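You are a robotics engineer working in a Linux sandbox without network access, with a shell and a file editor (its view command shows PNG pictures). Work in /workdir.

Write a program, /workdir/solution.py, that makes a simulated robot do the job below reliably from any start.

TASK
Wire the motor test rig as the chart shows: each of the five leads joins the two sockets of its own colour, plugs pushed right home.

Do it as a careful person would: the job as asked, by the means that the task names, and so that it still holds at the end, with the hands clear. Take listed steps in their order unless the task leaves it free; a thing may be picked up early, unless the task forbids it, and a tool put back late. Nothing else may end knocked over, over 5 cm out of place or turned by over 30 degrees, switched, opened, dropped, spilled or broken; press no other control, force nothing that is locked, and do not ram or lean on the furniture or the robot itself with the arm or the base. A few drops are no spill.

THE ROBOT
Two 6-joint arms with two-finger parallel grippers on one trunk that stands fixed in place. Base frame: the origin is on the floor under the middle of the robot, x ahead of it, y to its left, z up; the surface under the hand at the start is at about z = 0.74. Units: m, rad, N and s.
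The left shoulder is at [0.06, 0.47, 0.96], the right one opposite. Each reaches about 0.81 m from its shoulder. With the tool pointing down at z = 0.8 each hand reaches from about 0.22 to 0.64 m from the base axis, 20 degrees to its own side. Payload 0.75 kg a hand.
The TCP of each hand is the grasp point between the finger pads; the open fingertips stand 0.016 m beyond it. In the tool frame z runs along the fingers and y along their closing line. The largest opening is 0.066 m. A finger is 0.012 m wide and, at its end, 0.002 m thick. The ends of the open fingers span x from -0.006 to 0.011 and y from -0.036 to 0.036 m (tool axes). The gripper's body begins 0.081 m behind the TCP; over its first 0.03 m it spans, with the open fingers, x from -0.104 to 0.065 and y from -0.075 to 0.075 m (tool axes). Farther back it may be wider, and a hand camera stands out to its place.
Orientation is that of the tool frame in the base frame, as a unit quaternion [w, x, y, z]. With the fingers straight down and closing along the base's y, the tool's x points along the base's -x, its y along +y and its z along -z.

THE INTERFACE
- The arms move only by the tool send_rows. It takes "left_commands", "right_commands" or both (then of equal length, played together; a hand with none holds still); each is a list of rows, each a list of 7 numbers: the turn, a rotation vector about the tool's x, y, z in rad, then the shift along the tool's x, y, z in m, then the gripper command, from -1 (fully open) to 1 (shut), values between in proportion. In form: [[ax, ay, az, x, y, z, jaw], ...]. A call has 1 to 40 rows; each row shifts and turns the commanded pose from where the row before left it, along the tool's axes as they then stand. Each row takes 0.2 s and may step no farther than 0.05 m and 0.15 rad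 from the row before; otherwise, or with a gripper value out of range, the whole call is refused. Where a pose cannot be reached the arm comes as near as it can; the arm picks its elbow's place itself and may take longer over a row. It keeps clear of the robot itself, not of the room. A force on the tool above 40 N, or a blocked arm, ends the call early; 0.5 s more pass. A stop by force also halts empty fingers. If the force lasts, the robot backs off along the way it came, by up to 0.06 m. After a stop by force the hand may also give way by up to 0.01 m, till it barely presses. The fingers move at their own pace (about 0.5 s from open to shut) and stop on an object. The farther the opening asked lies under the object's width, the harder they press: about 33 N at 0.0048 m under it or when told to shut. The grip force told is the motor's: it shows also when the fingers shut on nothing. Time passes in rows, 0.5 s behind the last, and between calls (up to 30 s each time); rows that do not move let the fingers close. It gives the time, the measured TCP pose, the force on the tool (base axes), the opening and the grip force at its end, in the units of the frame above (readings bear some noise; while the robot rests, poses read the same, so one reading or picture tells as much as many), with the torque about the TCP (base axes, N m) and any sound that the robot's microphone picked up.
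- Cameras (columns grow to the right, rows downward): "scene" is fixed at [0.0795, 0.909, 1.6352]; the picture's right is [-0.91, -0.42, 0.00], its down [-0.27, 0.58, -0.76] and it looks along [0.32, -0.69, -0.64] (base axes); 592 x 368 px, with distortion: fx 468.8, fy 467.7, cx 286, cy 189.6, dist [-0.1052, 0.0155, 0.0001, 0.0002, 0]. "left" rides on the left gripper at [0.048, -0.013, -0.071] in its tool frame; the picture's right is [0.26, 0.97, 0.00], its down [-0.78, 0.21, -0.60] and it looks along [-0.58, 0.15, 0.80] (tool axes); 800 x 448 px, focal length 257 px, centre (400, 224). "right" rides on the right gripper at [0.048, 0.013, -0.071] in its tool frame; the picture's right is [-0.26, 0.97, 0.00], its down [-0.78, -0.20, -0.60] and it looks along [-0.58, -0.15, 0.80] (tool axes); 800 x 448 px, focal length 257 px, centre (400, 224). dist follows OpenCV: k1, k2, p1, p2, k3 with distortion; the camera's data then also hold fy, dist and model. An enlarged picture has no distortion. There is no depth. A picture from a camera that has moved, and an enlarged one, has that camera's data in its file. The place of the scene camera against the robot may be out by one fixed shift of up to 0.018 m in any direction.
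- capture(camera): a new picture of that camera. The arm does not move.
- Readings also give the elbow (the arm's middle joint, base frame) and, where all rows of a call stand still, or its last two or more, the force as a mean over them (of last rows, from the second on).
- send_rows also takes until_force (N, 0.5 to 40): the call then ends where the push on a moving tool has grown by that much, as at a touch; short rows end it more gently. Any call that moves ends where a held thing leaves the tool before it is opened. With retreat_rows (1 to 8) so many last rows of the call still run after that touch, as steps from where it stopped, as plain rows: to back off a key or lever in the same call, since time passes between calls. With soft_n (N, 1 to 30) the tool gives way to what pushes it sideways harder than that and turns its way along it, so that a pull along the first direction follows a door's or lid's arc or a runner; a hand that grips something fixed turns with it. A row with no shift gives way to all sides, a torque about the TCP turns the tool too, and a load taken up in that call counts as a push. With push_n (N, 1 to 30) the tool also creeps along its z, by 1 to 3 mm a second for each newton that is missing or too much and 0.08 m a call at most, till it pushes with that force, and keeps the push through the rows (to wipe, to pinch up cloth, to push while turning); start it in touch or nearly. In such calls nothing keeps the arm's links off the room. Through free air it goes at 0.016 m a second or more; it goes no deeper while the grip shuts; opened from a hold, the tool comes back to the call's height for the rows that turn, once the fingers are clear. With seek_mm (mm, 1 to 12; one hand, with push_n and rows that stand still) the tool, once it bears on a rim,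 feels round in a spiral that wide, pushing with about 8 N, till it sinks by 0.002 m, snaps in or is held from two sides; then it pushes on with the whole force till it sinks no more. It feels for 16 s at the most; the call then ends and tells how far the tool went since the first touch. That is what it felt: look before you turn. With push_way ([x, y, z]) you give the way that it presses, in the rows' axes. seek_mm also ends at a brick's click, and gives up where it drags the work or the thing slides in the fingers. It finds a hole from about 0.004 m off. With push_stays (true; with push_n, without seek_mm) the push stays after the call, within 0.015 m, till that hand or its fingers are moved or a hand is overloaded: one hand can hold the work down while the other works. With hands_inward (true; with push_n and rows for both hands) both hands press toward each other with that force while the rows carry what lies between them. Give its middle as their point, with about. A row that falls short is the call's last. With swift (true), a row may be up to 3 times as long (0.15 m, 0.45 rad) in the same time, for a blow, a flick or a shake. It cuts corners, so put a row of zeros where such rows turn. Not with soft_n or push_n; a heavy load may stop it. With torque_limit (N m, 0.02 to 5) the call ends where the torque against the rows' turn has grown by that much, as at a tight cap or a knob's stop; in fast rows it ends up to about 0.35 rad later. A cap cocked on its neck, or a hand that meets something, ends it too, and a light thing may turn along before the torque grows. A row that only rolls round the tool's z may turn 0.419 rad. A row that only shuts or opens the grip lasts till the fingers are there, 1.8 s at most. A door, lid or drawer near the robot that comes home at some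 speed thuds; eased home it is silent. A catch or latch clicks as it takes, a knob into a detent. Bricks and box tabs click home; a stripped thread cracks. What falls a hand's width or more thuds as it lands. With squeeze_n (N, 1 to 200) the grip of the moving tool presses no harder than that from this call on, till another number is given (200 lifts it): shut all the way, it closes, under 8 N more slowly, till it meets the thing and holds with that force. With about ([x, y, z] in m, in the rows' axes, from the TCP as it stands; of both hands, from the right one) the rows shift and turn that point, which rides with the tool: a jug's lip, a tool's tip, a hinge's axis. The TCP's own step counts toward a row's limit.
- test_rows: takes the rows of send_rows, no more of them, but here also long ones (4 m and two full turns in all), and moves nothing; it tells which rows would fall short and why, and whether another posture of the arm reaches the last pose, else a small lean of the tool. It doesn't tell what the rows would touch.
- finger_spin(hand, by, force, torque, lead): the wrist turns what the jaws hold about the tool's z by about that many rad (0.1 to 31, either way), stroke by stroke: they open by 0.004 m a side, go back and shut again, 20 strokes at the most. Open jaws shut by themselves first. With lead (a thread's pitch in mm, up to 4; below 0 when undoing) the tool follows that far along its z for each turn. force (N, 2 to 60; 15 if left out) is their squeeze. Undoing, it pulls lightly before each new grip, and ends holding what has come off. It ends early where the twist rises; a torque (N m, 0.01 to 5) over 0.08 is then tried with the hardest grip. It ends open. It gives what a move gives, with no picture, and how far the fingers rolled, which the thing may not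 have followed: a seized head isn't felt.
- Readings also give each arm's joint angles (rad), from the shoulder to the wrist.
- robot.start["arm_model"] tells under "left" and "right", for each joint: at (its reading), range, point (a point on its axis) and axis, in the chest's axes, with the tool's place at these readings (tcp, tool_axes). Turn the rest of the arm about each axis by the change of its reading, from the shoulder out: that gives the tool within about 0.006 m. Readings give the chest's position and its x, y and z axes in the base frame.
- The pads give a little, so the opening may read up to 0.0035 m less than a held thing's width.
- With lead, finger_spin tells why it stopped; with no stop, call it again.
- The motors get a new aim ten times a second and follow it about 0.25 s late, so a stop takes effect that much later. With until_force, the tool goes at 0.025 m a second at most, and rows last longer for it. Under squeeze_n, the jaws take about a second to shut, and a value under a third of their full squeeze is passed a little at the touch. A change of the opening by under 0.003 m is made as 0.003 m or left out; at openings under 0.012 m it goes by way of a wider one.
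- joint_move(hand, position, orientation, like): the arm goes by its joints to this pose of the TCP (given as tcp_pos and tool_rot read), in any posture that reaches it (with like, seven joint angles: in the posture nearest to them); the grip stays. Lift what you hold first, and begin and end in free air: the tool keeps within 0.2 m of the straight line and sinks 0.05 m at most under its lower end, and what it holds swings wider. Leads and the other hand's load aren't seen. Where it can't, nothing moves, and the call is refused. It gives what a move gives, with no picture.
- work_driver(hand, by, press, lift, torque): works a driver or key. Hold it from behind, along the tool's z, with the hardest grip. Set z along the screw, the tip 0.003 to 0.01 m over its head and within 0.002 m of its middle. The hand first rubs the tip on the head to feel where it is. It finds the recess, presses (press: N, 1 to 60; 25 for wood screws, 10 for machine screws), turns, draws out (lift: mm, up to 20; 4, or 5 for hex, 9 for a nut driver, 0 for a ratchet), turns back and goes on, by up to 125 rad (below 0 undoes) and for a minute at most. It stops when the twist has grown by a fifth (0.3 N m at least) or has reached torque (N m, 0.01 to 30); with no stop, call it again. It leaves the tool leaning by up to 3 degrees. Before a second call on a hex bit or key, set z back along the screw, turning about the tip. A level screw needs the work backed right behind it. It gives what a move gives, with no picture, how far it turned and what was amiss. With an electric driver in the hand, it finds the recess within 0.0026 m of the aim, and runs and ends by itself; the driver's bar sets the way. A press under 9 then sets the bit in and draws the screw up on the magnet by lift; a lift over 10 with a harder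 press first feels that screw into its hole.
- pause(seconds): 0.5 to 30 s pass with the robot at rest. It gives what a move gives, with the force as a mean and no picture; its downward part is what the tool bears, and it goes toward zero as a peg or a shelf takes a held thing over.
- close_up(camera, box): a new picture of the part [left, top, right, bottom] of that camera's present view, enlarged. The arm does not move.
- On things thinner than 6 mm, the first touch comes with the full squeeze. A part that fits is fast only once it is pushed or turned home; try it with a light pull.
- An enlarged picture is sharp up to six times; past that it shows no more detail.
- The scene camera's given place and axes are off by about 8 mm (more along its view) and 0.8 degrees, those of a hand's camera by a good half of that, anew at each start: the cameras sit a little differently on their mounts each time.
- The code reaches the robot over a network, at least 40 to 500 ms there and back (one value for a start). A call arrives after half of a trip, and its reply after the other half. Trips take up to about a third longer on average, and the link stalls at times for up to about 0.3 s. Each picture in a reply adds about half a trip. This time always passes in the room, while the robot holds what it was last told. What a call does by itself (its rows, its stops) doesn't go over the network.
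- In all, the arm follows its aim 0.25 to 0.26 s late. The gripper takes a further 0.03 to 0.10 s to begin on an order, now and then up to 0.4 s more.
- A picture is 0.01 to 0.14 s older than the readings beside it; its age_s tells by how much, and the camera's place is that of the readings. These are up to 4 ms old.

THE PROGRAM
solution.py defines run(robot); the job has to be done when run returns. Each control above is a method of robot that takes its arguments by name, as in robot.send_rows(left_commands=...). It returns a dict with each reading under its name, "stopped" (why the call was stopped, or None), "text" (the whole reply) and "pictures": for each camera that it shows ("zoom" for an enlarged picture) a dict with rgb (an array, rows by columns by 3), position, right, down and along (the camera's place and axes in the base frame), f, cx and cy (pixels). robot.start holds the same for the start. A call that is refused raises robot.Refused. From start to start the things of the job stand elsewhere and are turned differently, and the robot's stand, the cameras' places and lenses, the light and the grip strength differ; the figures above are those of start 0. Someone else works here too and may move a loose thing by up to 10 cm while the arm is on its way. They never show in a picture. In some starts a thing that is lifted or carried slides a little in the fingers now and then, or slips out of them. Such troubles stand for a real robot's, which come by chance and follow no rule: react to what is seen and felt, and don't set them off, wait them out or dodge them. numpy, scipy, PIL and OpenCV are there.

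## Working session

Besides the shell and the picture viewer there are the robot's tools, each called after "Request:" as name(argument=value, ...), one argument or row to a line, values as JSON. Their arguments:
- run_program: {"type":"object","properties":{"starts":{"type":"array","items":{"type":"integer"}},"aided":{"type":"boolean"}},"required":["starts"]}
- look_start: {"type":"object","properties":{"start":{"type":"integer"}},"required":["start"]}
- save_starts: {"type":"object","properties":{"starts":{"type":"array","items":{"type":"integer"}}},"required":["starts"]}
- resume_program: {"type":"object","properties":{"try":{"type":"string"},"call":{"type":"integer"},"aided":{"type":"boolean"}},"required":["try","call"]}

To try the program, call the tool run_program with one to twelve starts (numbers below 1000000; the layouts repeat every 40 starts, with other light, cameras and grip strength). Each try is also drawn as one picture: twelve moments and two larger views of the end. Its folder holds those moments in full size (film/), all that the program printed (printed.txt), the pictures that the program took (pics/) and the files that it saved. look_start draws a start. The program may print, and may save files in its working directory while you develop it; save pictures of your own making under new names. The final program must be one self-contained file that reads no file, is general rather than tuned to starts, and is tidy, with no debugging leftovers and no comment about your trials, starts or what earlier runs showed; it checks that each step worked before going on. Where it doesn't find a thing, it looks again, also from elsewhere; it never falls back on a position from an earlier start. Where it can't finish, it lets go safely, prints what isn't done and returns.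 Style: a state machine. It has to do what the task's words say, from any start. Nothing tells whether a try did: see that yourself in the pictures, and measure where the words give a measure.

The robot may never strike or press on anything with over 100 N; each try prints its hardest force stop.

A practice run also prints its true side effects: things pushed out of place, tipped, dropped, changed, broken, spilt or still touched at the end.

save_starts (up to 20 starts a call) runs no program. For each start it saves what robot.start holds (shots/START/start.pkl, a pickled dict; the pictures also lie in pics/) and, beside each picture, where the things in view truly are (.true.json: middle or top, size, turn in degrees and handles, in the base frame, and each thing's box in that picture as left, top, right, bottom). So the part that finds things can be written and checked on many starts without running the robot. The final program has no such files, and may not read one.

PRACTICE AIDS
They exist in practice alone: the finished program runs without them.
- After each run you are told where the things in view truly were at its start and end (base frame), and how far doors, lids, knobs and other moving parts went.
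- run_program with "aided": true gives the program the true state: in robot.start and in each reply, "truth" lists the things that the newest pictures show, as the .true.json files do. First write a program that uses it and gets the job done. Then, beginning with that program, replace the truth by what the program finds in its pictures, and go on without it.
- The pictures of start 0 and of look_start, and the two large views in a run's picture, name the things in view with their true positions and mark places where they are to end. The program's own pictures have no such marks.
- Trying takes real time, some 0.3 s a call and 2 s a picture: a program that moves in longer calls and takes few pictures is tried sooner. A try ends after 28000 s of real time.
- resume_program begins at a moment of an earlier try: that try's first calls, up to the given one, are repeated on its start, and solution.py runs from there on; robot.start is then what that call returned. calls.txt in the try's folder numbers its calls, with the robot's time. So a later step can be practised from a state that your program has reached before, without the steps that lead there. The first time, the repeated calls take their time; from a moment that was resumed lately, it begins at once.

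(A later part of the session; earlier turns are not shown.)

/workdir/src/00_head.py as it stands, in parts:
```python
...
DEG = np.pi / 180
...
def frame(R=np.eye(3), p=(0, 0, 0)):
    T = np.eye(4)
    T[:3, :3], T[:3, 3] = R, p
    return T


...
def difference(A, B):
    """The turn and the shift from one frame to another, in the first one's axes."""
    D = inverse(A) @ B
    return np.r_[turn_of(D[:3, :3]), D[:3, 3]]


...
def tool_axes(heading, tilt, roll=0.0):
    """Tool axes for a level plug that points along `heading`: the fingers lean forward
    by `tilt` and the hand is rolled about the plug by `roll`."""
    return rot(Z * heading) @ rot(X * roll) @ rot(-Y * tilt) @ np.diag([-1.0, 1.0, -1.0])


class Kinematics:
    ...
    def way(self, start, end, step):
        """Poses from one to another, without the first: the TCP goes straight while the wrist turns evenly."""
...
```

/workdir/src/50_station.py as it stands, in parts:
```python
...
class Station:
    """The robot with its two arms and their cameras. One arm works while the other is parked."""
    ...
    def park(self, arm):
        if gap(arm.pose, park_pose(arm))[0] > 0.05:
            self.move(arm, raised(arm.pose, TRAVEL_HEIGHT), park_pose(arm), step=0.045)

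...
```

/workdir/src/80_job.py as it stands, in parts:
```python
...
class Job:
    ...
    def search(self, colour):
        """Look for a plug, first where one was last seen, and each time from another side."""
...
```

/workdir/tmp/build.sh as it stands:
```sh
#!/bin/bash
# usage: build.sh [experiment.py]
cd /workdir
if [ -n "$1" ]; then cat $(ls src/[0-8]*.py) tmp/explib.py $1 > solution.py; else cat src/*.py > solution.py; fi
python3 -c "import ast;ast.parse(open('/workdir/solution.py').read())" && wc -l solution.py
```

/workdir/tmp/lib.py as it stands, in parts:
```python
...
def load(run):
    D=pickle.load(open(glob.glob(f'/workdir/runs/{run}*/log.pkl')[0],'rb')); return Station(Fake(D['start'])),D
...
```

```bash
cd /workdir && python3 - <<'E'
import pickle,re,numpy as np
out=pickle.load(open('runs/012_start4/out.pkl','rb'))
for y,hd,tl,rl,poses,r in out:
    m=re.search(r'\(row (\d+): ([^;]*)',r['text'])
    print(y,hd,tl,(poses[int(m[1])-1][:3,3].round(3).tolist(),m[2][-14:]) if m else r['text'][:60],end=' | ' if tl==15 else '\n')
E
```

```text
0 -90 15 ([0.24, 0.0, 0.752], "e robot's body") | 0 -90 30 ([0.24, 0.0, 0.752], "e robot's body")
0 -45 15 ([0.24, 0.0, 0.752], "e robot's body") | 0 -45 30 ([0.26, 0.0, 0.752], "e robot's body")
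0 0 15 ([0.25, 0.0, 0.752], "e robot's body") | 0 0 30 ([0.26, 0.0, 0.752], "e robot's body")
0 45 15 ([0.24, 0.0, 0.752], "e robot's body") | 0 45 30 ([0.26, 0.0, 0.752], "e robot's body")
0 90 15 ([0.36, 0.0, 0.85], ' the shoulder)') | 0 90 30 ([0.36, 0.0, 0.752], ' the shoulder)')
0.14 -90 15 ([0.24, 0.14, 0.752], "e robot's body") | 0.14 -90 30 ([0.24, 0.14, 0.752], "e robot's body")
0.14 -45 15 ([0.24, 0.14, 0.752], "e robot's body") | 0.14 -45 30 ([0.36, 0.14, 0.752], 'm this posture')
0.14 0 15 ([0.25, 0.14, 0.752], "e robot's body") | 0.14 0 30 ([0.26, 0.14, 0.752], "e robot's body")
0.14 45 15 ([0.24, 0.14, 0.752], "e robot's body") | 0.14 45 30 ([0.26, 0.14, 0.752], "e robot's body")
0.14 90 15 ([0.24, 0.14, 0.752], "e robot's body") | 0.14 90 30 ([0.24, 0.14, 0.752], "e robot's body")
0.28 -90 15 ([0.24, 0.28, 0.752], "e robot's body") | 0.28 -90 30 ([0.24, 0.28, 0.752], "e robot's body")
0.28 -45 15 ([0.24, 0.28, 0.752], "e robot's body") | 0.28 -45 30 ([0.26, 0.28, 0.752], ' the shoulder)')
0.28 0 15 ([0.25, 0.28, 0.752], "e robot's body") | 0.28 0 30 ([0.26, 0.28, 0.752], "e robot's body")
0.28 45 15 ([0.24, 0.28, 0.752], "e robot's body") | 0.28 45 30 ([0.26, 0.28, 0.752], "e robot's body")
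0.28 90 15 ([0.24, 0.28, 0.752], "e robot's body") | 0.28 90 30 ([0.24, 0.28, 0.752], "e robot's body")
0.42 -90 15 ([0.24, 0.42, 0.752], "e robot's body") | 0.42 -90 30 ([0.24, 0.42, 0.752], "e robot's body")
0.42 -45 15 ([0.24, 0.42, 0.752], "e robot's body") | 0.42 -45 30 ([0.28, 0.42, 0.752], ' the shoulder)')
0.42 0 15 ([0.25, 0.42, 0.752], "e robot's body") | 0.42 0 30 ([0.32, 0.42, 0.752], ' the shoulder)')
0.42 45 15 ([0.24, 0.42, 0.752], "e robot's body") | 0.42 45 30 ([0.26, 0.42, 0.752], "e robot's body")
0.42 90 15 ([0.24, 0.42, 0.752], "e robot's body") | 0.42 90 30 ([0.24, 0.42, 0.752], "e robot's body")
```

```bash
cd /workdir && cat > tmp/e7.py <<'E'
import re
def run(robot):
    st=Station(robot); out=[]
    for a in st.arms.values(): st.park(a)
    a=st.arms['left']
    def probe(y,z,hd,tl,rl,jaw=0.45):
        R=tool_axes(hd*DEG,tl*DEG,rl*DEG); x0=0.3
        for step in(0.01,0.001):
            xs=x0-step*np.arange(0,20 if step>.005 else 12)
            poses=a.kinematics.way(a.command,frame(R,[0.3,y,0.85]),0.2)[::2]+[frame(R,[0.3,y,z])]+[frame(R,[x,y,z]) for x in xs]
            rows=[[*map(float,difference(p,q)),jaw] for p,q in zip([a.command]+poses,poses)]
            r=robot.test_rows(left_commands=rows); m=re.search(r'\(row (\d+): ([^;]*)',r['text'])
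            if not m: return 'free'
            if 'body' not in m[2]: return '%.3f?'%poses[int(m[1])-1][0,3]
            x0=poses[int(m[1])-1][0,3]+step
        return '%.3f'%x0
    for z in(0.745,0.752,0.76,0.77,0.785,0.8): print('z',z,[probe(0.2,z,-90,15,rl) for rl in(-30,-15,0,15,30,45,60)])
    for tl in(0,25,35): print('tilt',tl,[probe(0.2,0.752,-90,tl,rl) for rl in(-30,-15,0,15,30,45,60)])
    for jaw in(-1,1): print('jaw',jaw,[probe(0.2,0.752,-90,15,rl,jaw) for rl in(-30,-15,0,15,30,45,60)])
    print('hd90',[probe(0.28,0.752,90,15,-rl) for rl in(-30,-15,0,15,30,45,60)])
    print('hd0',[probe(0.2,0.752,0,-tl,0) for tl in(-30,-15,0,15,30,45)])
E
tmp/build.sh tmp/e7.py; python3 - <<'E'
import json,glob
for s in range(30):
    P={}
    for f in glob.glob(f'/workdir/shots/{s}/pics/*.true.json'):
        for t in json.load(open(f))['things']:
            if t['name'].endswith('plug'): P[(t['name'][:3],round(t['centre'][1],2))]=t['centre']
    L=sorted(P.items(),key=lambda kv:kv[1][0])
    print(s,len(L),' '.join('%s(%.3f,%.2f)'%(k[0],v[0],v[1]) for k,v in L if v[0]<0.275))
E
```

```text
1614 solution.py
0 10 
1 10 blu(0.269,0.07)
2 10 
3 10 blu(0.250,-0.17)
4 10 blu(0.222,-0.06) blu(0.247,0.28) red(0.253,-0.18) red(0.264,0.14)
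5 10 
6 10 blu(0.258,-0.35)
7 10 
8 10 
9 10 blu(0.239,0.15) blu(0.267,-0.19)
10 10 blu(0.245,-0.28)
11 10 blu(0.241,-0.22) blu(0.256,0.12)
12 10 
13 10 blu(0.227,0.20) gre(0.272,0.15)
14 10 
15 10 
16 10 
17 10 
18 10 
19 10 blu(0.236,0.21) blu(0.272,-0.12)
20 10 blu(0.266,-0.20)
21 10 
22 10 blu(0.229,0.21) blu(0.263,-0.13)
23 10 blu(0.268,0.07)
24 10 
25 10 
26 10 blu(0.243,-0.13)
27 8 blu(0.198,-0.24)
28 10 
29 10 
```

Request:
run_program(
  starts=[4],
)

```text
start 4: the program ran to its end; ended at 30 s after 179 calls; force stops 0; side effects: none; picture: runs/013_start4/film.png
truly, at the start (base frame, m): blue lead middle [0.226, 0.111, 0.745]; blue plug middle [0.247, 0.277, 0.746], turned 179.0 degrees; blue plug middle [0.222, -0.057, 0.746], turned 5.0 degrees; red lead middle [0.236, -0.014, 0.743]; red plug middle [0.264, 0.143, 0.746], turned -109.0 degrees; red plug middle [0.253, -0.18, 0.745], turned -172.0 degrees; green lead middle [0.32, 0.129, 0.742]; green plug middle [0.328, 0.298, 0.745], turned 178.0 degrees; green plug middle [0.314, -0.04, 0.745], turned -1.0 degrees; black lead middle [0.388, 0.1, 0.742]; black plug middle [0.368, 0.268, 0.745], turned -177.0 degrees; black plug middle [0.409, -0.068, 0.745], turned 9.0 degrees; yellow lead middle [0.386, -0.029, 0.744]; yellow plug middle [0.416, 0.137, 0.746], turned -125.0 degrees; yellow plug middle [0.369, -0.197, 0.745], turned -2.0 degrees; wiring chart middle [0.645, 0.04, 0.873], turned -90.0 degrees
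truly, at the end (base frame, m): blue lead middle [0.226, 0.111, 0.745]; blue plug middle [0.247, 0.277, 0.746], turned 179.0 degrees; blue plug middle [0.222, -0.057, 0.746], turned 5.0 degrees; red lead middle [0.236, -0.014, 0.743]; red plug middle [0.264, 0.143, 0.746], turned -109.0 degrees; red plug middle [0.253, -0.18, 0.745], turned -172.0 degrees; green lead middle [0.32, 0.129, 0.742]; green plug middle [0.328, 0.298, 0.745], turned 178.0 degrees; green plug middle [0.314, -0.04, 0.745], turned -1.0 degrees; black lead middle [0.388, 0.1, 0.742]; black plug middle [0.368, 0.268, 0.745], turned -177.0 degrees; black plug middle [0.409, -0.068, 0.745], turned 9.0 degrees; yellow lead middle [0.386, -0.029, 0.744]; yellow plug middle [0.416, 0.137, 0.746], turned -125.0 degrees; yellow plug middle [0.369, -0.197, 0.745], turned -2.0 degrees; clutch nut middle [0.26, -0.52, 0.746], turned -90.0 degrees
z 0.745 ['0.208', '0.225', '0.247', '0.271', '0.286', '0.301', '0.301']
z 0.752 ['0.210', '0.220', '0.247', '0.271', '0.286', '0.298', '0.301']
z 0.76 ['0.211', '0.221', '0.245', '0.267', '0.286', '0.294', '0.301']
z 0.77 ['0.211', '0.221', '0.231', '0.265', '0.286', '0.294', '0.301']
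z 0.785 ['0.211', '0.221', '0.231', '0.257', '0.284', '0.294', '0.301']
z 0.8 ['0.211', '0.217', '0.228', '0.241', '0.275', '0.295', '0.294']
tilt 0 ['0.207', '0.217', '0.247', '0.271', '0.285', '0.301', '0.301']
tilt 25 ['0.210', '0.227', '0.247', '0.300?', '0.284', '0.301', '0.301']
tilt 35 ['0.212', '0.229', '0.246', '0.300?', '0.282', '0.301', '0.301']
jaw -1 ['0.210', '0.220', '0.247', '0.271', '0.286', '0.298', '0.301']
jaw 1 ['0.210', '0.220', '0.247', '0.271', '0.286', '0.298', '0.301']
hd90 ['0.208', '0.218', '0.246', '0.290?', '0.285', '0.301', '0.301']
hd0 ['0.268', '0.255', '0.231', '0.185', '0.178', '0.175']
```

```bash
cd /workdir; ls; ls src tmp runs | head -120; wc -l src/*.py; cat src/00_head.py
```

```text
pics
runs
shots
solution.py
src
start0
tmp
runs:
002_start1
004_start0
005_start0
006_start1
006_start4
006_start7
007_start0
007_start4
008_start0
008_start4
008_start7
009_start0
009_start7
010_start0
010_start4
011_start0
011_start4
012_start4
013_start4

src:
00_head.py
10_view.py
15_fingers.py
20_rig.py
30_plug.py
40_arm.py
50_station.py
60_plan.py
70_bench.py
80_job.py
90_run.py

tmp:
a.png
a1.py
a2.py
a3.py
a4.py
arm.pkl
b.png
build.sh
c1.py
c10.py
c2.py
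c3.py
c4.py
c5.py
c6.py
c7.py
c8.py
c9.py
d1.py
d2.py
d3.py
d4.py
d5.py
dev.py
e1.py
e2.py
e3.py
e4.py
e5.py
e6.py
e7.py
explib.py
g1.py
g2.py
g3.py
g4.py
g5.py
g6.py
g7.py
g8.py
g9.py
k0.py
lib.py
mont.py
o.png
p1.py
poses.pkl
poses2.pkl
pv.py
st.py
t1.py
v1.py
  154 src/00_head.py
  141 src/10_view.py
   54 src/15_fingers.py
  179 src/20_rig.py
  173 src/30_plug.py
  133 src/40_arm.py
  176 src/50_station.py
  102 src/60_plan.py
   71 src/70_bench.py
  372 src/80_job.py
    4 src/90_run.py
 1559 total
"""Wire the motor test rig: put both plugs of each lead into the sockets of its colour."""
import copy
import itertools

import cv2
import numpy as np
from scipy import ndimage
from scipy.optimize import least_squares
from scipy.spatial.transform import Rotation

HANDS = ("left", "right")
OTHER = {"left": "right", "right": "left"}
X, Y, Z = np.eye(3)
DEG = np.pi / 180
TABLE = 0.74


class Trouble(Exception):
    """A step didn't go as planned."""


# ---------------------------------------------------------------- geometry

def unit(v):
    v = np.asarray(v, float)
    return v / np.linalg.norm(v, axis=-1, keepdims=True)


def rot(vector):
    return cv2.Rodrigues(np.asarray(vector, float))[0]


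def turn_of(R):
    return Rotation.from_matrix(R).as_rotvec()


def frame(R=np.eye(3), p=(0, 0, 0)):
    T = np.eye(4)
    T[:3, :3], T[:3, 3] = R, p
    return T


def inverse(T):
    return frame(T[:3, :3].T, -T[:3, :3].T @ T[:3, 3])


def apply(T, points):
    return np.asarray(points, float) @ T[:3, :3].T + T[:3, 3]


def nudge(x):
    """The frame with rotation vector x[:3] and shift x[3:6]."""
    return frame(rot(x[:3]), x[3:6])


def shifted(T, shift):
    return frame(T[:3, :3], T[:3, 3] + shift)


def raised(T, height):
    return shifted(T, max(0.0, height - T[2, 3]) * Z)


def gap(A, B):
    """Distance and angle between two frames."""
    return np.linalg.norm(A[:3, 3] - B[:3, 3]), np.linalg.norm(turn_of(A[:3, :3].T @ B[:3, :3]))


def difference(A, B):
    """The turn and the shift from one frame to another, in the first one's axes."""
    D = inverse(A) @ B
    return np.r_[turn_of(D[:3, :3]), D[:3, 3]]


def blend(A, B, s):
    R = A[:3, :3] @ rot(s * turn_of(A[:3, :3].T @ B[:3, :3]))
    return frame(R, (1 - s) * A[:3, 3] + s * B[:3, 3])


def tool_axes(heading, tilt, roll=0.0):
    """Tool axes for a level plug that points along `heading`: the fingers lean forward
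    by `tilt` and the hand is rolled about the plug by `roll`."""
    return rot(Z * heading) @ rot(X * roll) @ rot(-Y * tilt) @ np.diag([-1.0, 1.0, -1.0])


class Kinematics:
    """Six joints with a spherical wrist, taken from the robot's own arm model."""

    def __init__(self, model, chest):
        real = [0, 1, 3, 4, 5, 6]
        points = np.array(model["point"])[real]
        axes = np.array(model["axis"])[real]
        tcp = np.array(model["tcp"])
        for j, angle in enumerate(np.array(model["at"])[real]):
            R = rot(-angle * unit(axes[j]))
            points[j + 1:] = (points[j + 1:] - points[j]) @ R.T + points[j]
            axes[j + 1:] = axes[j + 1:] @ R.T
            tcp = R @ (tcp - points[j]) + points[j]
        self.limits = np.array(model["range"])[real]
        self.signs = np.sign(axes.sum(axis=1))
        self.shoulder = points[1] + chest
        self.upper = (points[2] - points[1]) * [1, 0, 1]
        self.fore = points[4, 2] - points[2, 2]
        self.hand = tcp[2] - points[4, 2]

    def chain(self, q):
        """The frames after each joint, and the tool's."""
        a = np.asarray(q) * self.signs
        links = [(self.shoulder, Z), (0 * Z, Y), (self.upper, Y), (0 * Z, Z), (self.fore * Z, Y), (0 * Z, Z)]
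        T, frames = np.eye(4), []
        for (shift, axis), angle in zip(links, a):
            T = T @ frame(rot(axis * angle), shift)
            frames.append(T)
        return frames + [T @ frame(p=self.hand * Z)]

    def forward(self, q):
        return self.chain(q)[-1]

    def solve(self, T, nearest=False):
        """Joint angles with the elbow up and the wrist bent downward; out of reach None, or the nearest."""
        w = T[:3, 3] - self.hand * T[:3, 2] - self.shoulder
        upper, reach = np.linalg.norm(self.upper), np.linalg.norm(w)
        bend = (reach ** 2 - upper ** 2 - self.fore ** 2) / (2 * upper * self.fore)
        if abs(bend) >= 0.98 and not nearest:
            return None
        bend, offset = np.arccos(np.clip(bend, -1, 0.98)), np.arctan2(self.upper[0], self.upper[2])
        waist = np.arctan2(w[1], w[0])
        lift = (np.arctan2(np.hypot(w[0], w[1]), w[2]) - offset
                - np.arctan2(self.fore * np.sin(bend), upper + self.fore * np.cos(bend)))
        M = (rot(Z * waist) @ rot(Y * (lift + bend + offset))).T @ T[:3, :3]
        wrist = [np.arctan2(M[1, 2], M[0, 2]), np.arccos(np.clip(M[2, 2], -1, 1)), np.arctan2(M[2, 1], -M[2, 0])]
        return np.array([waist, lift, bend + offset] + wrist) * self.signs

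    def axes(self, frames):
        return np.array([F[:3, k] * sign for F, k, sign in zip(frames, (2, 1, 1, 2, 1, 2), self.signs)])

    def levers(self, q, point):
        """How a point on the hand moves with each joint."""
        frames = self.chain(q)
        return np.cross(self.axes(frames), [point - F[:3, 3] for F in frames[:6]])

    def way(self, start, end, step):
        """Poses from one to another, without the first: the TCP goes straight while the wrist turns evenly."""
        a, b = self.solve(start, True), self.solve(end, True)
        n = int(np.ceil(max(gap(start, end)[0] / step, np.linalg.norm(b - a) / 0.14, 1)))
        poses = []
        for s in np.arange(1, n) / n:
            q, point = a + s * (b - a), start[:3, 3] + s * (end[:3, 3] - start[:3, 3])
            for _ in range(4):
                tcp = self.forward(q)[:3, 3]
                J = self.levers(q, tcp)[:3]
                q[:3] += np.linalg.solve(J @ J.T + 4e-4 * np.eye(3), J @ (point - tcp))
            poses.append(self.forward(q))
        return poses + [end]
```

```bash
cd /workdir; cat src/10_view.py src/15_fingers.py src/20_rig.py
```

```text
# ---------------------------------------------------------------- pictures

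class View:
    """One picture and its camera. `T` is the camera's frame (right, down, along)."""

    def __init__(self, picture):
        self.rgb = np.asarray(picture["rgb"], np.float32) / 255
        self.height, self.width = self.rgb.shape[:2]
        axes = np.array([picture["right"], picture["down"], picture["along"]], float).T
        self.read = frame(Rotation.from_matrix(axes).as_matrix(), picture["position"])
        self.T = self.read
        self.f = np.array([picture["f"], picture.get("fy", picture["f"])], float)
        self.centre = np.array([picture["cx"], picture["cy"]], float) - 0.5
        self.dist = picture.get("dist")
        self.free = np.ones((self.height, self.width), np.float32)
        self.channels, self.likenesses = {}, {}

    def pixels(self, local):
        """Pixels of points given in the camera's frame."""
        xy = local[..., :2] / np.maximum(local[..., 2:], 1e-3)
        if self.dist is not None:
            r2 = np.minimum((xy ** 2).sum(-1, keepdims=True), 2.0)
            xy = xy * (1 + self.dist[0] * r2 + self.dist[1] * r2 ** 2)
        return xy * self.f + self.centre

    def project(self, points, T=None):
        return self.pixels(apply(inverse(self.T if T is None else T), points))

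    def rays(self, uv):
        seen = (np.asarray(uv, float) - self.centre) / self.f
        xy = seen
        for _ in range(8 if self.dist is not None else 0):
            r2 = (xy ** 2).sum(-1, keepdims=True)
            xy = seen / (1 + self.dist[0] * r2 + self.dist[1] * r2 ** 2)
        return np.concatenate([xy, np.ones_like(xy[..., :1])], -1) @ self.T[:3, :3].T

    def cast(self, uv, height):
        d = self.rays(uv)
        return self.T[:3, 3] + d * (height - self.T[2, 3]) / d[..., 2:]

    def scale(self, point):
        """Pixels per metre at a point."""
        return self.f[0] / max(apply(inverse(self.T), point)[2], 1e-3)

    def without(self, solids, margin):
        """This picture with what lies behind these convex solids, widened by `margin` metres, as not seen."""
        view = copy.copy(self)
        view.free = self.free.copy()
        for solid in solids:
            local = apply(inverse(self.T), solid)
            ahead, behind = local[local[:, 2] > 0.004], local[local[:, 2] <= 0.004]
            if not len(ahead):
                continue
            cuts = [a + (b - a) * (a[2] - 0.004) / (a[2] - b[2]) for a in ahead for b in behind]
            wide = (np.vstack([ahead] + cuts)[:, None] + margin * np.array([X, -X, Y, -Y])).reshape(-1, 3)
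            hull = cv2.convexHull(np.clip(self.pixels(wide), -2e4, 2e4).round().astype(np.int32))
            cv2.fillConvexPoly(view.free, hull, 0.0)
        return view

    def shows(self, points):
        return (sample(self.free, self.project(points)) > 0.5) & (apply(inverse(self.T), points)[:, 2] > 0.02)

    def channel(self, name):
        if name not in self.channels:
            self.channels[name] = cv2.GaussianBlur(colour_channel(self.rgb, name), (0, 0), 0.7)
        return self.channels[name]

    def likeness(self, colour):
        """1 where the picture has a lead's colour, -1 where it hasn't, 0 where it is hidden."""
        if not self.likenesses:
            seen = self.rgb[::4, ::4][self.free[::4, ::4] > 0] if self.free[::4, ::4].any() else self.rgb[0]
            white = np.median(seen[seen.min(1) >= np.percentile(seen.min(1), 70)], axis=0)
            r, g, b = cv2.split(cv2.GaussianBlur(self.rgb, (0, 0), 0.6) / np.maximum(white, 0.05))
            top = np.maximum(np.maximum(r, g), b) + 0.1
            levels = {"red": (r - np.maximum(g, b)) / top / 0.24, "green": (g - np.maximum(r, b)) / top / 0.15,
                      "blue": (b - np.maximum(r, g)) / top / 0.2, "yellow": (np.minimum(r, g) - b) / top / 0.28}
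            levels["black"] = np.minimum((1 - top) / 0.45, 2.2 - np.max(list(levels.values()), axis=0))
            levels["gold"] = levels["yellow"] * 2.5
            self.likenesses.update({name: np.clip(2.5 * (level - 1), -1, 1) for name, level in levels.items()})
        return self.likenesses[colour] * self.free


def colour_channel(rgb, name):
    """A picture that is bright where the named colour is."""
    r, g, b = np.moveaxis(rgb, -1, 0)
    return np.ascontiguousarray({
        "white": lambda: np.minimum(np.minimum(r, g), b),
        "black": lambda: -np.maximum(np.maximum(r, g), b),
        "red": lambda: r - np.maximum(g, b),
        "green": lambda: g - (r + b) / 2,
        "blue": lambda: b - (r + g) / 2,
        "yellow": lambda: (r + g) / 2 - b,
    }[name]())


def sample(image, uv, outside=0.0):
    uv = np.asarray(uv, np.float32)
    flat = uv.reshape(-1, uv.shape[-2], 2) if uv.ndim > 2 else uv[None]
    out = cv2.remap(image, np.ascontiguousarray(flat), None, cv2.INTER_LINEAR,
                    borderMode=cv2.BORDER_CONSTANT, borderValue=[outside] * 4)
    return out.reshape(uv.shape[:-1] + image.shape[2:])


def find_edges(image, free, uv, normals, reach, least):
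    """Look along each normal for the place where the picture falls most steeply.
    Gives the offsets, which of them were found, and which could be looked for at all."""
    reach = int(np.ceil(max(reach, 2)))
    steps = np.arange(-reach - 2, reach + 3, dtype=np.float32)
    path = uv[:, None] + normals[:, None] * steps[None, :, None]
    profile, usable = sample(image, path), sample(free, path) > 0.99
    fall = (profile[:, :-2] - profile[:, 2:]) * (usable[:, :-2] & usable[:, 2:])
    peak = (fall[:, 1:-1] >= fall[:, :-2]) & (fall[:, 1:-1] > fall[:, 2:]) & usable[:, :-4] & usable[:, 4:]
    nearness = np.exp(-0.7 * (steps[2:-2] / reach) ** 2)
    merit = fall[:, 1:-1] * peak * nearness
    k, n = merit.argmax(1) + 1, np.arange(len(uv))
    a, b, c = fall[n, k - 1], fall[n, k], fall[n, k + 1]
    offsets = steps[k + 1] + np.clip(0.5 * (a - c) / np.minimum(a - 2 * b + c, -1e-6), -0.5, 0.5)
    visible = usable[:, reach:reach + 5].all(1)
    return offsets, visible & (merit.max(1) > 0) & (b > least), visible


def refine(residuals, x, spread, prior=None, rounds=4):
    """Robust Gauss-Newton. `residuals` are in units of their noise; the parameters are
    held to `prior` within `spread`. Gives the parameters and their covariance."""
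    x, spread = np.array(x, float), np.asarray(spread, float)
    prior = np.zeros_like(x) if prior is None else prior
    for _ in range(rounds):
        r = residuals(x)
        J = np.stack([(residuals(x + 1e-5 * e) - r) / 1e-5 for e in np.eye(len(x))], 1)
        w = 1 / (1 + (r / 2) ** 2)
        H = J.T @ (J * w[:, None]) + np.diag(spread ** -2.0)
        x = x - np.linalg.solve(H, J.T @ (w * r) + (x - prior) / spread ** 2)
    return x, np.linalg.inv(H)


def normals_of(uv, ahead):
    """Unit normals to the left of the way from `uv` to `ahead`."""
    d = ahead - uv
    return np.stack([d[:, 1], -d[:, 0]], 1) / np.maximum(np.linalg.norm(d, axis=1, keepdims=True), 1e-9)


# ---------------------------------------------------------------- the hand

# The finger on the tool's +y side, from its inner face, as two convex solids.
FINGER = [np.array([[0.009, 0, 0.015], [-0.001, 0, 0.015], [0.009, 0.002, 0.015], [-0.001, 0.002, 0.015],
                    [0.022, 0.027, -0.045], [0.022, 0.0075, -0.045],
                    [-0.029, 0.0076, -0.066], [-0.029, 0.027, -0.066]]),
          np.array([[x, y, z] for y in (0.0078, 0.027) for x, z in
                    ((0.022, -0.043), (0.029, -0.049), (0.031, -0.056), (0.022, -0.072), (-0.02, -0.072))])]
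FINGER_EDGES = [((0.0148, 0.0135, -0.0128), (0.0092, 0.0023, 0.0142)),
                ((0.0083, -0.0002, 0.0147), (0.0001, -0.0002, 0.0147)),
                ((-0.001, -0.0001, 0.0138), (-0.0147, 0.0036, -0.0252))]
PAD = np.array([0.004, 0.0, 0.015])
WIDEST = 0.066


def box(x, y, z):
    return np.array(list(itertools.product(x, y, z)), float)


PALM = [box((-0.045, 0.065), (-0.075, 0.075), (-0.081, -0.135)), box((-0.104, -0.04), (-0.025, 0.025), (-0.081, -0.15)),
        box((0.035, 0.068), (-0.028, 0.028), (-0.06, -0.09)), box((-0.04, 0.04), (-0.04, 0.04), (-0.135, -0.24))]


def finger_solids(width):
    return [(solid + Y * width / 2) * [1, side, 1] for solid in FINGER for side in (1, -1)]


def find_mount(view, mount, width):
    """Where the camera really sits on the hand, from the outline of the open fingers.
    Gives the camera's frame in the tool's, and the share of the outline that was found."""
    t = np.linspace(0, 1, 20)[:, None]
    points = np.vstack([np.add(a, np.subtract(b, a) * t) for a, b in FINGER_EDGES]) + Y * width / 2
    ways = np.repeat([1e-3 * np.subtract(b, a) for a, b in FINGER_EDGES], len(t), axis=0)
    mirror = np.array([1, -1, 1])
    points, ways = np.vstack([points, points * mirror]), np.vstack([ways, -ways * mirror])

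    def outline(T):
        uv = view.project(points, T)
        return uv, -normals_of(uv, view.project(points + ways, T))

    light = cv2.GaussianBlur(np.minimum(view.rgb.max(2), 0.5), (0, 0), 1.5)
    shifts = box(*[np.arange(-0.015, 0.0151, 0.001)] * 3)
    uv, normal = view.pixels(apply(inverse(mount), points[None, ::2] - shifts[:, None])), outline(mount)[1][::2]
    contrast = sample(light, uv + 3 * normal, 0.2) - sample(light, uv - 3 * normal, 0.2)
    x = np.r_[0, 0, 0, shifts[np.sqrt(np.clip(contrast, 0, 1)).mean(1).argmax()]]
    for reach in (5, 3, 2):
        uv, normal = outline(nudge(x) @ mount)
        offsets, found, _ = find_edges(view.channel("black"), view.free, uv, normal, reach, 0.04)
        target = uv + normal * offsets[:, None]
        x, _ = refine(lambda x: ((view.project(points, nudge(x) @ mount) - target) * normal).sum(1)[found] * 6 / reach,
                      x, [0.005] * 3 + [0.02] * 3)
    return nudge(x) @ mount, np.mean(found & (abs(offsets) < 0.7))


# ---------------------------------------------------------------- the rig

# The rig's frame has its origin in the middle socket, x into the panels, y to the left and z up.
SOCKETS = [("red", "+", 0.205), ("black", "-", 0.164), ("black", "-", 0.082), ("red", "+", 0.041),
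           ("blue", "A", 0.0), ("yellow", "B", -0.041), ("green", "C", -0.082),
           ("yellow", "B", -0.169), ("green", "C", -0.210), ("blue", "A", -0.251)]
COLOURS = ("black", "red", "yellow", "green", "blue")
SOCKET_POINTS = np.array([[0, y, 0] for _, _, y in SOCKETS])
SOCKET_PITCH = 0.041
SOCKET_RADIUS = 0.0096
SOCKET_HEIGHT = 0.038
PANELS = [(0.1331, 0.2355), (-0.1114, 0.1114), (-0.2812, -0.1382)]
PANEL_TOP, PANEL_FOOT = 0.0283, -0.0275
RIG_SOLIDS = [box((-0.003, 0.10), (-0.305, 0.26), (-0.038, -0.027)), box((0, 0.095), (-0.283, 0.237), (-0.03, 0.03)),
              box((0.02, 0.075), (-0.06, 0.06), (0.03, 0.05)), box((0.02, 0.075), (-0.255, -0.175), (0.03, 0.07))]
# Outlines of the labels over the sockets, as (y, z) in mm.
LABELS = {
    "-": [(4.0, 23.7), (4.0, 20.5), (-3.4, 20.5), (-3.4, 23.7)],
    "+": [(1.2, 23.8), (1.2, 20.5), (4.4, 20.5), (4.4, 18.7), (1.2, 18.7), (1.2, 15.5), (-0.7, 15.5), (-0.7, 18.7),
          (-3.9, 18.7), (-3.9, 20.5), (-0.7, 20.5), (-0.7, 23.8)],
    "A": [(1.5, 23.6), (4.7, 14.5), (3.0, 14.5), (2.2, 16.8), (-1.4, 16.8), (-2.2, 14.5), (-4.0, 14.5), (-0.7, 23.6)],
    "B": [(4.1, 23.6), (4.1, 14.4), (-1.2, 14.4), (-3.1, 15.2), (-4.0, 16.9), (-3.4, 18.6), (-2.2, 19.3),
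          (-3.4, 20.8), (-3.2, 22.5), (-1.0, 23.6)],
    "C": [(1.3, 23.8), (3.4, 22.6), (4.5, 20.1), (4.3, 17.0), (2.6, 14.9), (0.2, 14.2), (-2.4, 14.8), (-4.0, 16.8),
          (-2.6, 17.4), (-1.2, 15.9), (1.3, 16.0), (2.6, 17.7), (2.6, 20.4), (1.2, 22.3), (-1.1, 22.3), (-2.6, 21.0),
          (-3.9, 21.4), (-3.0, 23.0), (-1.3, 23.7)],
}


def rig_edges():
    """Points on the printed edges and the borders of the panels, with normals from white to dark."""
    points, normals = [], []

    def line(a, b, step):
        a, b = np.r_[0, a], np.r_[0, b]
        n = max(1, round(np.linalg.norm(b - a) / step))
        points.extend(a + (b - a) * (k + 0.5) / n for k in range(n))
        normals.extend([np.cross(unit(b - a), X)] * n)

    for _, label, y in SOCKETS:
        for a in np.linspace(0, 2 * np.pi, 32, endpoint=False):
            outward = np.array([0, np.cos(a), np.sin(a)])
            points.append(Y * y + SOCKET_RADIUS * outward)
            normals.append(-outward)
        corners = np.array(LABELS[label]) / 1000 + (y, 0)
        for a, b in zip(corners, np.roll(corners, -1, axis=0)):
            line(a, b, 0.002)
    for right, left in PANELS:
        corners = np.array([(right, PANEL_FOOT), (left, PANEL_FOOT), (left, PANEL_TOP), (right, PANEL_TOP)])
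        for a, b in zip(corners, np.roll(corners, -1, axis=0)):
            line(a, b, 0.004)
    return np.array(points), np.array(normals)


RIG_POINTS, RIG_NORMALS = rig_edges()


def rig_outline(view, rig, T=None):
    uv = view.project(apply(rig, RIG_POINTS), T)
    normal = normals_of(uv, view.project(apply(rig, RIG_POINTS + 1e-4 * np.cross(X, RIG_NORMALS)), T))
    outward = view.project(apply(rig, RIG_POINTS + 1e-4 * RIG_NORMALS), T) - uv
    return uv, normal * np.sign((normal * outward).sum(1))[:, None]


def socket_spots(view):
    """Small round spots of the leads' colours: (colour, pixel)."""
    hue, saturation, value = cv2.split(cv2.cvtColor(cv2.GaussianBlur(view.rgb, (0, 0), 0.8), cv2.COLOR_RGB2HSV))
    spots = []
    for colour, middle, span in (("red", 0, 25), ("yellow", 55, 20), ("green", 135, 35), ("blue", 220, 25)):
        mask = (abs((hue - middle + 180) % 360 - 180) < span) & (saturation > 0.38) & (value > 0.15) & (view.free > 0)
        for contour in cv2.findContours(mask.astype(np.uint8), cv2.RETR_EXTERNAL, cv2.CHAIN_APPROX_NONE)[0]:
            if 10 <= len(contour) <= 250:
                middle_px, (short, long), _ = cv2.fitEllipse(contour)
                if short > 0.3 * long and abs(cv2.contourArea(contour) / (np.pi * short * long / 4) - 1) < 0.15:
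                    spots.append((colour, middle_px))
    return spots


def search_rig(view, height):
    """Find the row of sockets anywhere in a picture. Gives the rig's frame and the camera's, or None."""
    spots = socket_spots(view)
    if len(spots) < 5:
        return None
    pixels = np.array([uv for _, uv in spots])
    places = view.cast(pixels, height)
    alike = np.array([[colour == socket[0] for colour, _ in spots] for socket in SOCKETS])
    best = (4.5, None)

    def frames(x):
        return frame(rot(Z * x[8]), [x[6], x[7], height]), view.T @ nudge(x)

    def sockets(x):
        rig, T = frames(x)
        return view.project(apply(rig, SOCKET_POINTS), T)

    for (a, i), (b, j) in itertools.combinations(zip(*np.nonzero(alike)), 2):
        apart = (places[i] - places[j]) / max(SOCKET_POINTS[a, 1] - SOCKET_POINTS[b, 1], 1e-6)
        if not 2 <= b - a <= 5 or abs(apart[1] - 1) > 0.25 or abs(apart[0]) > 0.35:
            continue
        prior = np.r_[np.zeros(6), (places[i] - SOCKET_POINTS[a])[:2], 0]
        x, these, those = prior, [a, b], [i, j]
        for tolerance in (0.35, 0.2, 0.08):
            x, _ = refine(lambda x: (sockets(x)[these] - pixels[those]).ravel() / (6 * tolerance), x,
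                          [0.05] * 3 + [0.008] * 3 + [0.2, 0.2, 0.03], prior, rounds=3)
            uv = sockets(x)
            pitch = np.linalg.norm(np.gradient(uv, SOCKET_POINTS[:, 1], axis=0), axis=1) * SOCKET_PITCH
            miss = np.where(alike, np.linalg.norm(uv[:, None] - pixels, axis=2) / pitch[:, None], 9)
            these = np.nonzero(miss.min(1) < tolerance)[0]
            those = miss.argmin(1)[these]
            if len(these) < 3:
                break
        merit = len(these) - np.linalg.norm(x[:3]) * 5
        if len(these) >= 5 and merit > best[0]:
            best = (merit, frames(x))
    return best[1]


def slide_to_rig(view, rig, reach):
    """Turn the camera so that the rig's outline lies best on the picture, within `reach` metres."""
    white = view.channel("white")
    uv, _ = rig_outline(view, rig)
    seen = sample(view.free, uv) > 0.5
    if seen.sum() < 40:
        return
    middle = apply(rig, RIG_POINTS[seen].mean(0))
    scale = view.scale(middle)
    step = max(1.0, 0.0008 * scale)
    light = cv2.GaussianBlur(cv2.dilate(white, np.ones((2 * int(0.012 * scale) + 1,) * 2)), (0, 0), 0.004 * scale)
    image = cv2.GaussianBlur(white / (light + 0.05), (0, 0), step)
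    span = np.arange(-np.ceil(reach * scale / step), np.ceil(reach * scale / step) + 1) * step
    shifts = np.stack(np.meshgrid(span, span), -1).reshape(-1, 1, 2)
    axis, best = unit(middle - view.T[:3, 3]), (-1, None)
    for roll in np.arange(-round(reach / 0.008), round(reach / 0.008) + 1) * 1.5 * DEG:
        T = frame(rot(axis * roll) @ view.T[:3, :3], view.T[:3, 3])
        uv, normal = (a[seen][::2] for a in rig_outline(view, rig, T))
        fall = sample(image, shifts + uv - 1.5 * step * normal, np.nan) - sample(image, shifts + uv + 1.5 * step * normal, np.nan)
        merit = np.nan_to_num(np.clip(fall, -0.3, 0.3)).mean(1)
        if merit.max() > best[0]:
            best = (merit.max(), T, shifts[merit.argmax(), 0])
    _, view.T, shift = best
    pixel = view.project(middle)
    turn = np.cross(unit(view.rays(pixel + shift)), unit(view.rays(pixel)))
    view.T = frame(rot(turn) @ view.T[:3, :3], view.T[:3, 3])


def fit_rig(view, rig, reach=0.008, spread=(0.03, 0.006)):
    """Correct a picture's camera by the rig in it. Gives the covariance of the camera's frame,
    or None, with the camera left as it was, where the rig isn't seen well."""
    guess, world = view.T, apply(rig, RIG_POINTS)
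    if apply(inverse(rig), guess[:3, 3])[0] > -0.02:
        return None
    if reach:
        slide_to_rig(view, rig, reach)
    start = inverse(guess) @ view.T
    x = np.r_[turn_of(start[:3, :3]), start[:3, 3]]
    depth = apply(inverse(guess), world)[:, 2]
    for near in (0.003, 0.002, 0.0012, 0.0007, 0.0005):
        uv, normal = rig_outline(view, rig)
        seen = (sample(view.free, uv) > 0.5) & (depth > 0.02)
        if seen.sum() < 40:
            break
        pixels = max(2.0, near * view.f[0] / np.median(depth[seen]))
        offsets, found, visible = find_edges(view.channel("white"), view.free, uv, normal, pixels, 0.035)
        found &= seen
        target, noise = (uv + normal * offsets[:, None])[found], max(0.4, pixels / 5)
        if found.sum() < 30:
            break
        x, covariance = refine(
            lambda x: ((view.project(world[found], guess @ nudge(x)) - target) * normal[found]).sum(1) / noise,
            x, np.repeat(spread, 3), rounds=3)
        view.T = guess @ nudge(x)
    else:
        good = (found & (abs(offsets) < 0.35 * pixels)).sum()
        if good >= max(60, 0.65 * (visible & seen).sum()):
            return 4 * covariance
    view.T = guess
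    return None
```

```bash
cd /workdir; cat src/30_plug.py
```

```text
# ---------------------------------------------------------------- plugs

# A plug's frame has its origin on the shoulder and x along the pin. Profiles are (x, radius).
BODY = [(-0.030, 0.0047), (-0.029, 0.0055), (-0.001, 0.0055), (0.0, 0.0047)]
TAIL = [(-0.038, 0.0027), (-0.030, 0.0036)]
PIN = [(0.0, 0.0019), (0.014, 0.0019), (0.016, 0.0008)]
PIN_LENGTH = 0.016
PLUG_RADIUS = 0.0055


def lathe(profile):
    a = np.linspace(0, 2 * np.pi, 48, endpoint=False)
    return np.array([[x, r * np.cos(t), r * np.sin(t)] for x, r in profile for t in a])


PARTS = [lathe(BODY), lathe(TAIL), lathe(PIN)]


def plug_frame(shoulder, heading, pitch=0.0):
    return frame(rot(Z * heading) @ rot(-Y * pitch), shoulder)


def heading_of(T):
    return np.arctan2(T[1, 0], T[0, 0])


def plug_hulls(view, plug):
    """For each part of a plug, its outline in the picture and the model points on it."""
    hulls = []
    for points in PARTS:
        uv = view.project(apply(plug, points)).astype(np.float32)
        k = cv2.convexHull(uv, returnPoints=False, clockwise=False)[:, 0]
        hulls.append((uv[k], points[k]))
    return hulls


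def plug_outline(view, plug, spacing):
    """Points round a plug's outline: in its frame, in the picture, their normals, and their part."""
    hulls, found = plug_hulls(view, plug), []
    for part, (uv, points) in enumerate(hulls):
        uv, points = np.vstack([uv, uv[:1]]), np.vstack([points, points[:1]])
        along = np.r_[0, np.cumsum(np.linalg.norm(np.diff(uv, axis=0), axis=1))]
        s = np.arange(0, along[-1], max(spacing, along[-1] / 150))
        k = np.clip(np.searchsorted(along, s, "right") - 1, 0, len(uv) - 2)
        model = np.stack([np.interp(s, along, c) for c in points.T], 1)
        pixel, normal = view.project(apply(plug, model)), normals_of(uv[k], uv[k + 1])
        keep = np.ones(len(s), bool)
        for other, (hull, _) in enumerate(hulls):
            if other != part:
                keep &= [cv2.pointPolygonTest(hull, tuple(p), False) < 0 for p in pixel + 2 * normal]
        found.append((model[keep], pixel[keep], normal[keep], np.full(keep.sum(), part)))
    return [np.concatenate(column) for column in zip(*found)]


def fit_plug(view, colour, guess, spread, reaches, with_pin=True):
    """Lay a plug's outline on the edges of a picture. `spread` tells how far it may turn and shift
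    from the guess. Gives its frame and the share of the visible outline that was found."""
    x, scale = np.zeros(6), view.scale(guess[:3, 3])
    for reach in reaches:
        pixels = max(2.0, reach * scale)
        model, uv, normal, part = plug_outline(view, guess @ nudge(x), max(1.5, 0.001 * scale))
        edges = np.array([find_edges(view.channel(colour), view.free, uv, normal, pixels, 0.04),
                          find_edges(view.channel("yellow"), view.free, uv, normal, pixels, 0.025)])
        offsets, found, visible = np.where(part < 2, edges[0], edges[1] * with_pin)
        found, target = found > 0, uv + normal * offsets[:, None]
        if found.sum() < 12:
            return guess, 0.0
        x, _ = refine(lambda x: ((view.project(apply(guess @ nudge(x), model)) - target) * normal).sum(1)[found]
                      / (0.4 * pixels), x, spread, rounds=3)
    return guess @ nudge(x), (found & (abs(offsets) < 0.6 * pixels)).sum() / max(visible.sum(), 12)


def stencil(*patches):
    """Points beside a plug's axis, as rows of (along, across, weight)."""
    return np.array([(x / 1000, y / 1000, weight / len(xs) / len(ys))
                     for xs, ys, weight in patches for x in xs for y in ys])


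COLOUR_STENCIL = stencil((range(-28, 0, 4), (-3.5, 0, 3.5), 0.36), ((-33, -36, -40, -44), (0,), 0.08),
                         (range(-28, 0, 4), (-8.5, 8.5), -0.22), ((-38, -42), (-5.5, 5.5), -0.06),
                         ((8, 12), (-4.5, 4.5), -0.08), ((22, 26), (0,), -0.04))
GOLD_STENCIL = stencil(((8, 10, 12, 14), (0,), 0.1), ((10, 14), (-4.5, 4.5), -0.06))
REAR_STENCIL = stencil((range(-29, -19), (-4.3, 4.3), 0.35), (range(-36, -8, 3), (0,), 0.2),
                       (range(-42, -32), (-4.7, 4.7), -0.3), (range(-30, -14, 3), (-8, 8), -0.15))


def match(view, colour, pattern, shoulders, axes):
    """How well a colour follows a stencil laid along each of these plugs."""
    across = unit(np.cross(axes, shoulders - view.T[:3, 3]))
    x, y, weight = pattern.T
    points = shoulders[:, None] + x[:, None] * axes[:, None] + y[:, None] * across[:, None]
    return sample(view.likeness(colour), view.project(points)) @ weight


def plug_merits(view, colour, shoulders, axes):
    """How much the picture looks like a plug at each of these places; 1 at best."""
    return match(view, colour, COLOUR_STENCIL, shoulders, axes) + match(view, "gold", GOLD_STENCIL, shoulders, axes)


def bench_map(view, colour, height, xs, ys):
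    """A colour's likeness on a level plane, with rows along `xs` and columns along `ys`."""
    points = np.stack(np.broadcast_arrays(xs[:, None], ys, height), -1)
    local = apply(inverse(view.T), points)
    return sample(view.likeness(colour), view.pixels(local)) * (local[..., 2] > 0.02)


def lying_plugs(view, colour, height, area):
    """The plugs of a colour that lie on the bench within an area (x0, x1, y0, y1), as (frame, merit)."""
    xs, ys = np.arange(area[0], area[1], 0.0015), np.arange(area[2], area[3], 0.0015)
    flat = bench_map(view, colour, height, xs, ys)
    core, around = cv2.GaussianBlur(flat, (0, 0), 2.0), cv2.GaussianBlur(flat, (0, 0), 7.0)
    stout = np.where(core > 0.35, core - around, 0)
    peaks = np.argwhere((stout > 0.55) & (stout == ndimage.maximum_filter(stout, 11)))
    heading, along, across = (grid.ravel() for grid in np.meshgrid(
        np.arange(0, 360, 10) * DEG, np.arange(0.003, 0.028, 0.003), (-0.0015, 0, 0.0015)))
    axes = np.stack([np.cos(heading), np.sin(heading), 0 * heading], 1)
    found = []
    for i, j in sorted(peaks, key=lambda peak: -stout[tuple(peak)])[:12]:
        shoulders = [xs[i], ys[j], height] + along[:, None] * axes + across[:, None] * np.cross(Z, axes)
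        merits = plug_merits(view, colour, shoulders, axes)
        k = merits.argmax()
        if merits[k] > 0.5:
            plug, share = fit_plug(view, colour, plug_frame(shoulders[k], heading[k]),
                                   [1e-3, 0.02, 0.15, 0.004, 0.004, 0.0005], (0.003, 0.0015, 0.001))
            found.append((plug, (plug_merits(view, colour, plug[None, :3, 3], plug[None, :3, 0])[0] + share) / 2))
    return distinct(found)


def middle_of(plug):
    return apply(plug, [-0.015, 0, 0])


def distinct(found):
    """Keep the best of the findings (frame, merit) that lie at one place."""
    kept = []
    for plug, merit in sorted(found, key=lambda finding: -finding[1]):
        if all(np.linalg.norm(middle_of(plug) - middle_of(other)) > 0.014 for other, _ in kept):
            kept.append((plug, merit))
    return kept


def held_plug(view, colour, tool, guess):
    """Where a plug sits between the fingers: its frame in the tool's, and how well it fits."""
    pitch, along, up = (grid.ravel() for grid in np.meshgrid(
        np.arange(-60, 61, 4) * DEG, np.arange(-0.015, 0.0151, 0.001), np.arange(-0.003, 0.0031, 0.003)))
    grip = apply(inverse(guess), PAD)[0]
    axes = np.stack([np.cos(pitch), 0 * pitch, np.sin(pitch)], 1)
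    shoulders = grip * X + up[:, None] * Z + (along - grip)[:, None] * axes
    start = tool @ guess
    merits = plug_merits(view, colour, apply(start, shoulders), axes @ start[:3, :3].T)
    k = (merits - 0.1 * abs(pitch) - 4 * abs(along) - 15 * abs(up)).argmax()
    plug, share = fit_plug(view, colour, start @ plug_frame(shoulders[k], 0, pitch[k]),
                           [1e-3, 0.1, 0.02, 0.004, 0.0007, 0.002], (0.003, 0.0015, 0.0008, 0.0005))
    return inverse(tool) @ plug, share


def plug_in_socket(view, colour, socket):
    """How far a socket's plug stands out from home, or None if no plug is seen there."""
    outs = np.arange(-0.002, 0.0165, 0.001)
    axes = np.tile(socket[:3, 0], (len(outs), 1))
    merits = match(view, colour, REAR_STENCIL, socket[:3, 3] - outs[:, None] * axes, axes)
    plug, share = fit_plug(view, colour, socket @ frame(p=-outs[merits.argmax()] * X),
                           [1e-3, 0.01, 0.02, 0.003, 0.0007, 0.0003], (0.002, 0.001, 0.0007), with_pin=False)
    out = -apply(inverse(socket), plug[:3, 3])[0]
    trace("socket", round(merits.max(), 2), round(share, 2), mm([outs[merits.argmax()], out]))
    return out if merits.max() + share > 0.9 else None


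def seated_solid(k):
    """The room that a plug in socket `k` takes up, in the rig's frame."""
    return box((-0.045, 0), SOCKET_POINTS[k, 1] + np.array([-0.006, 0.006]), (-0.006, 0.006))
```

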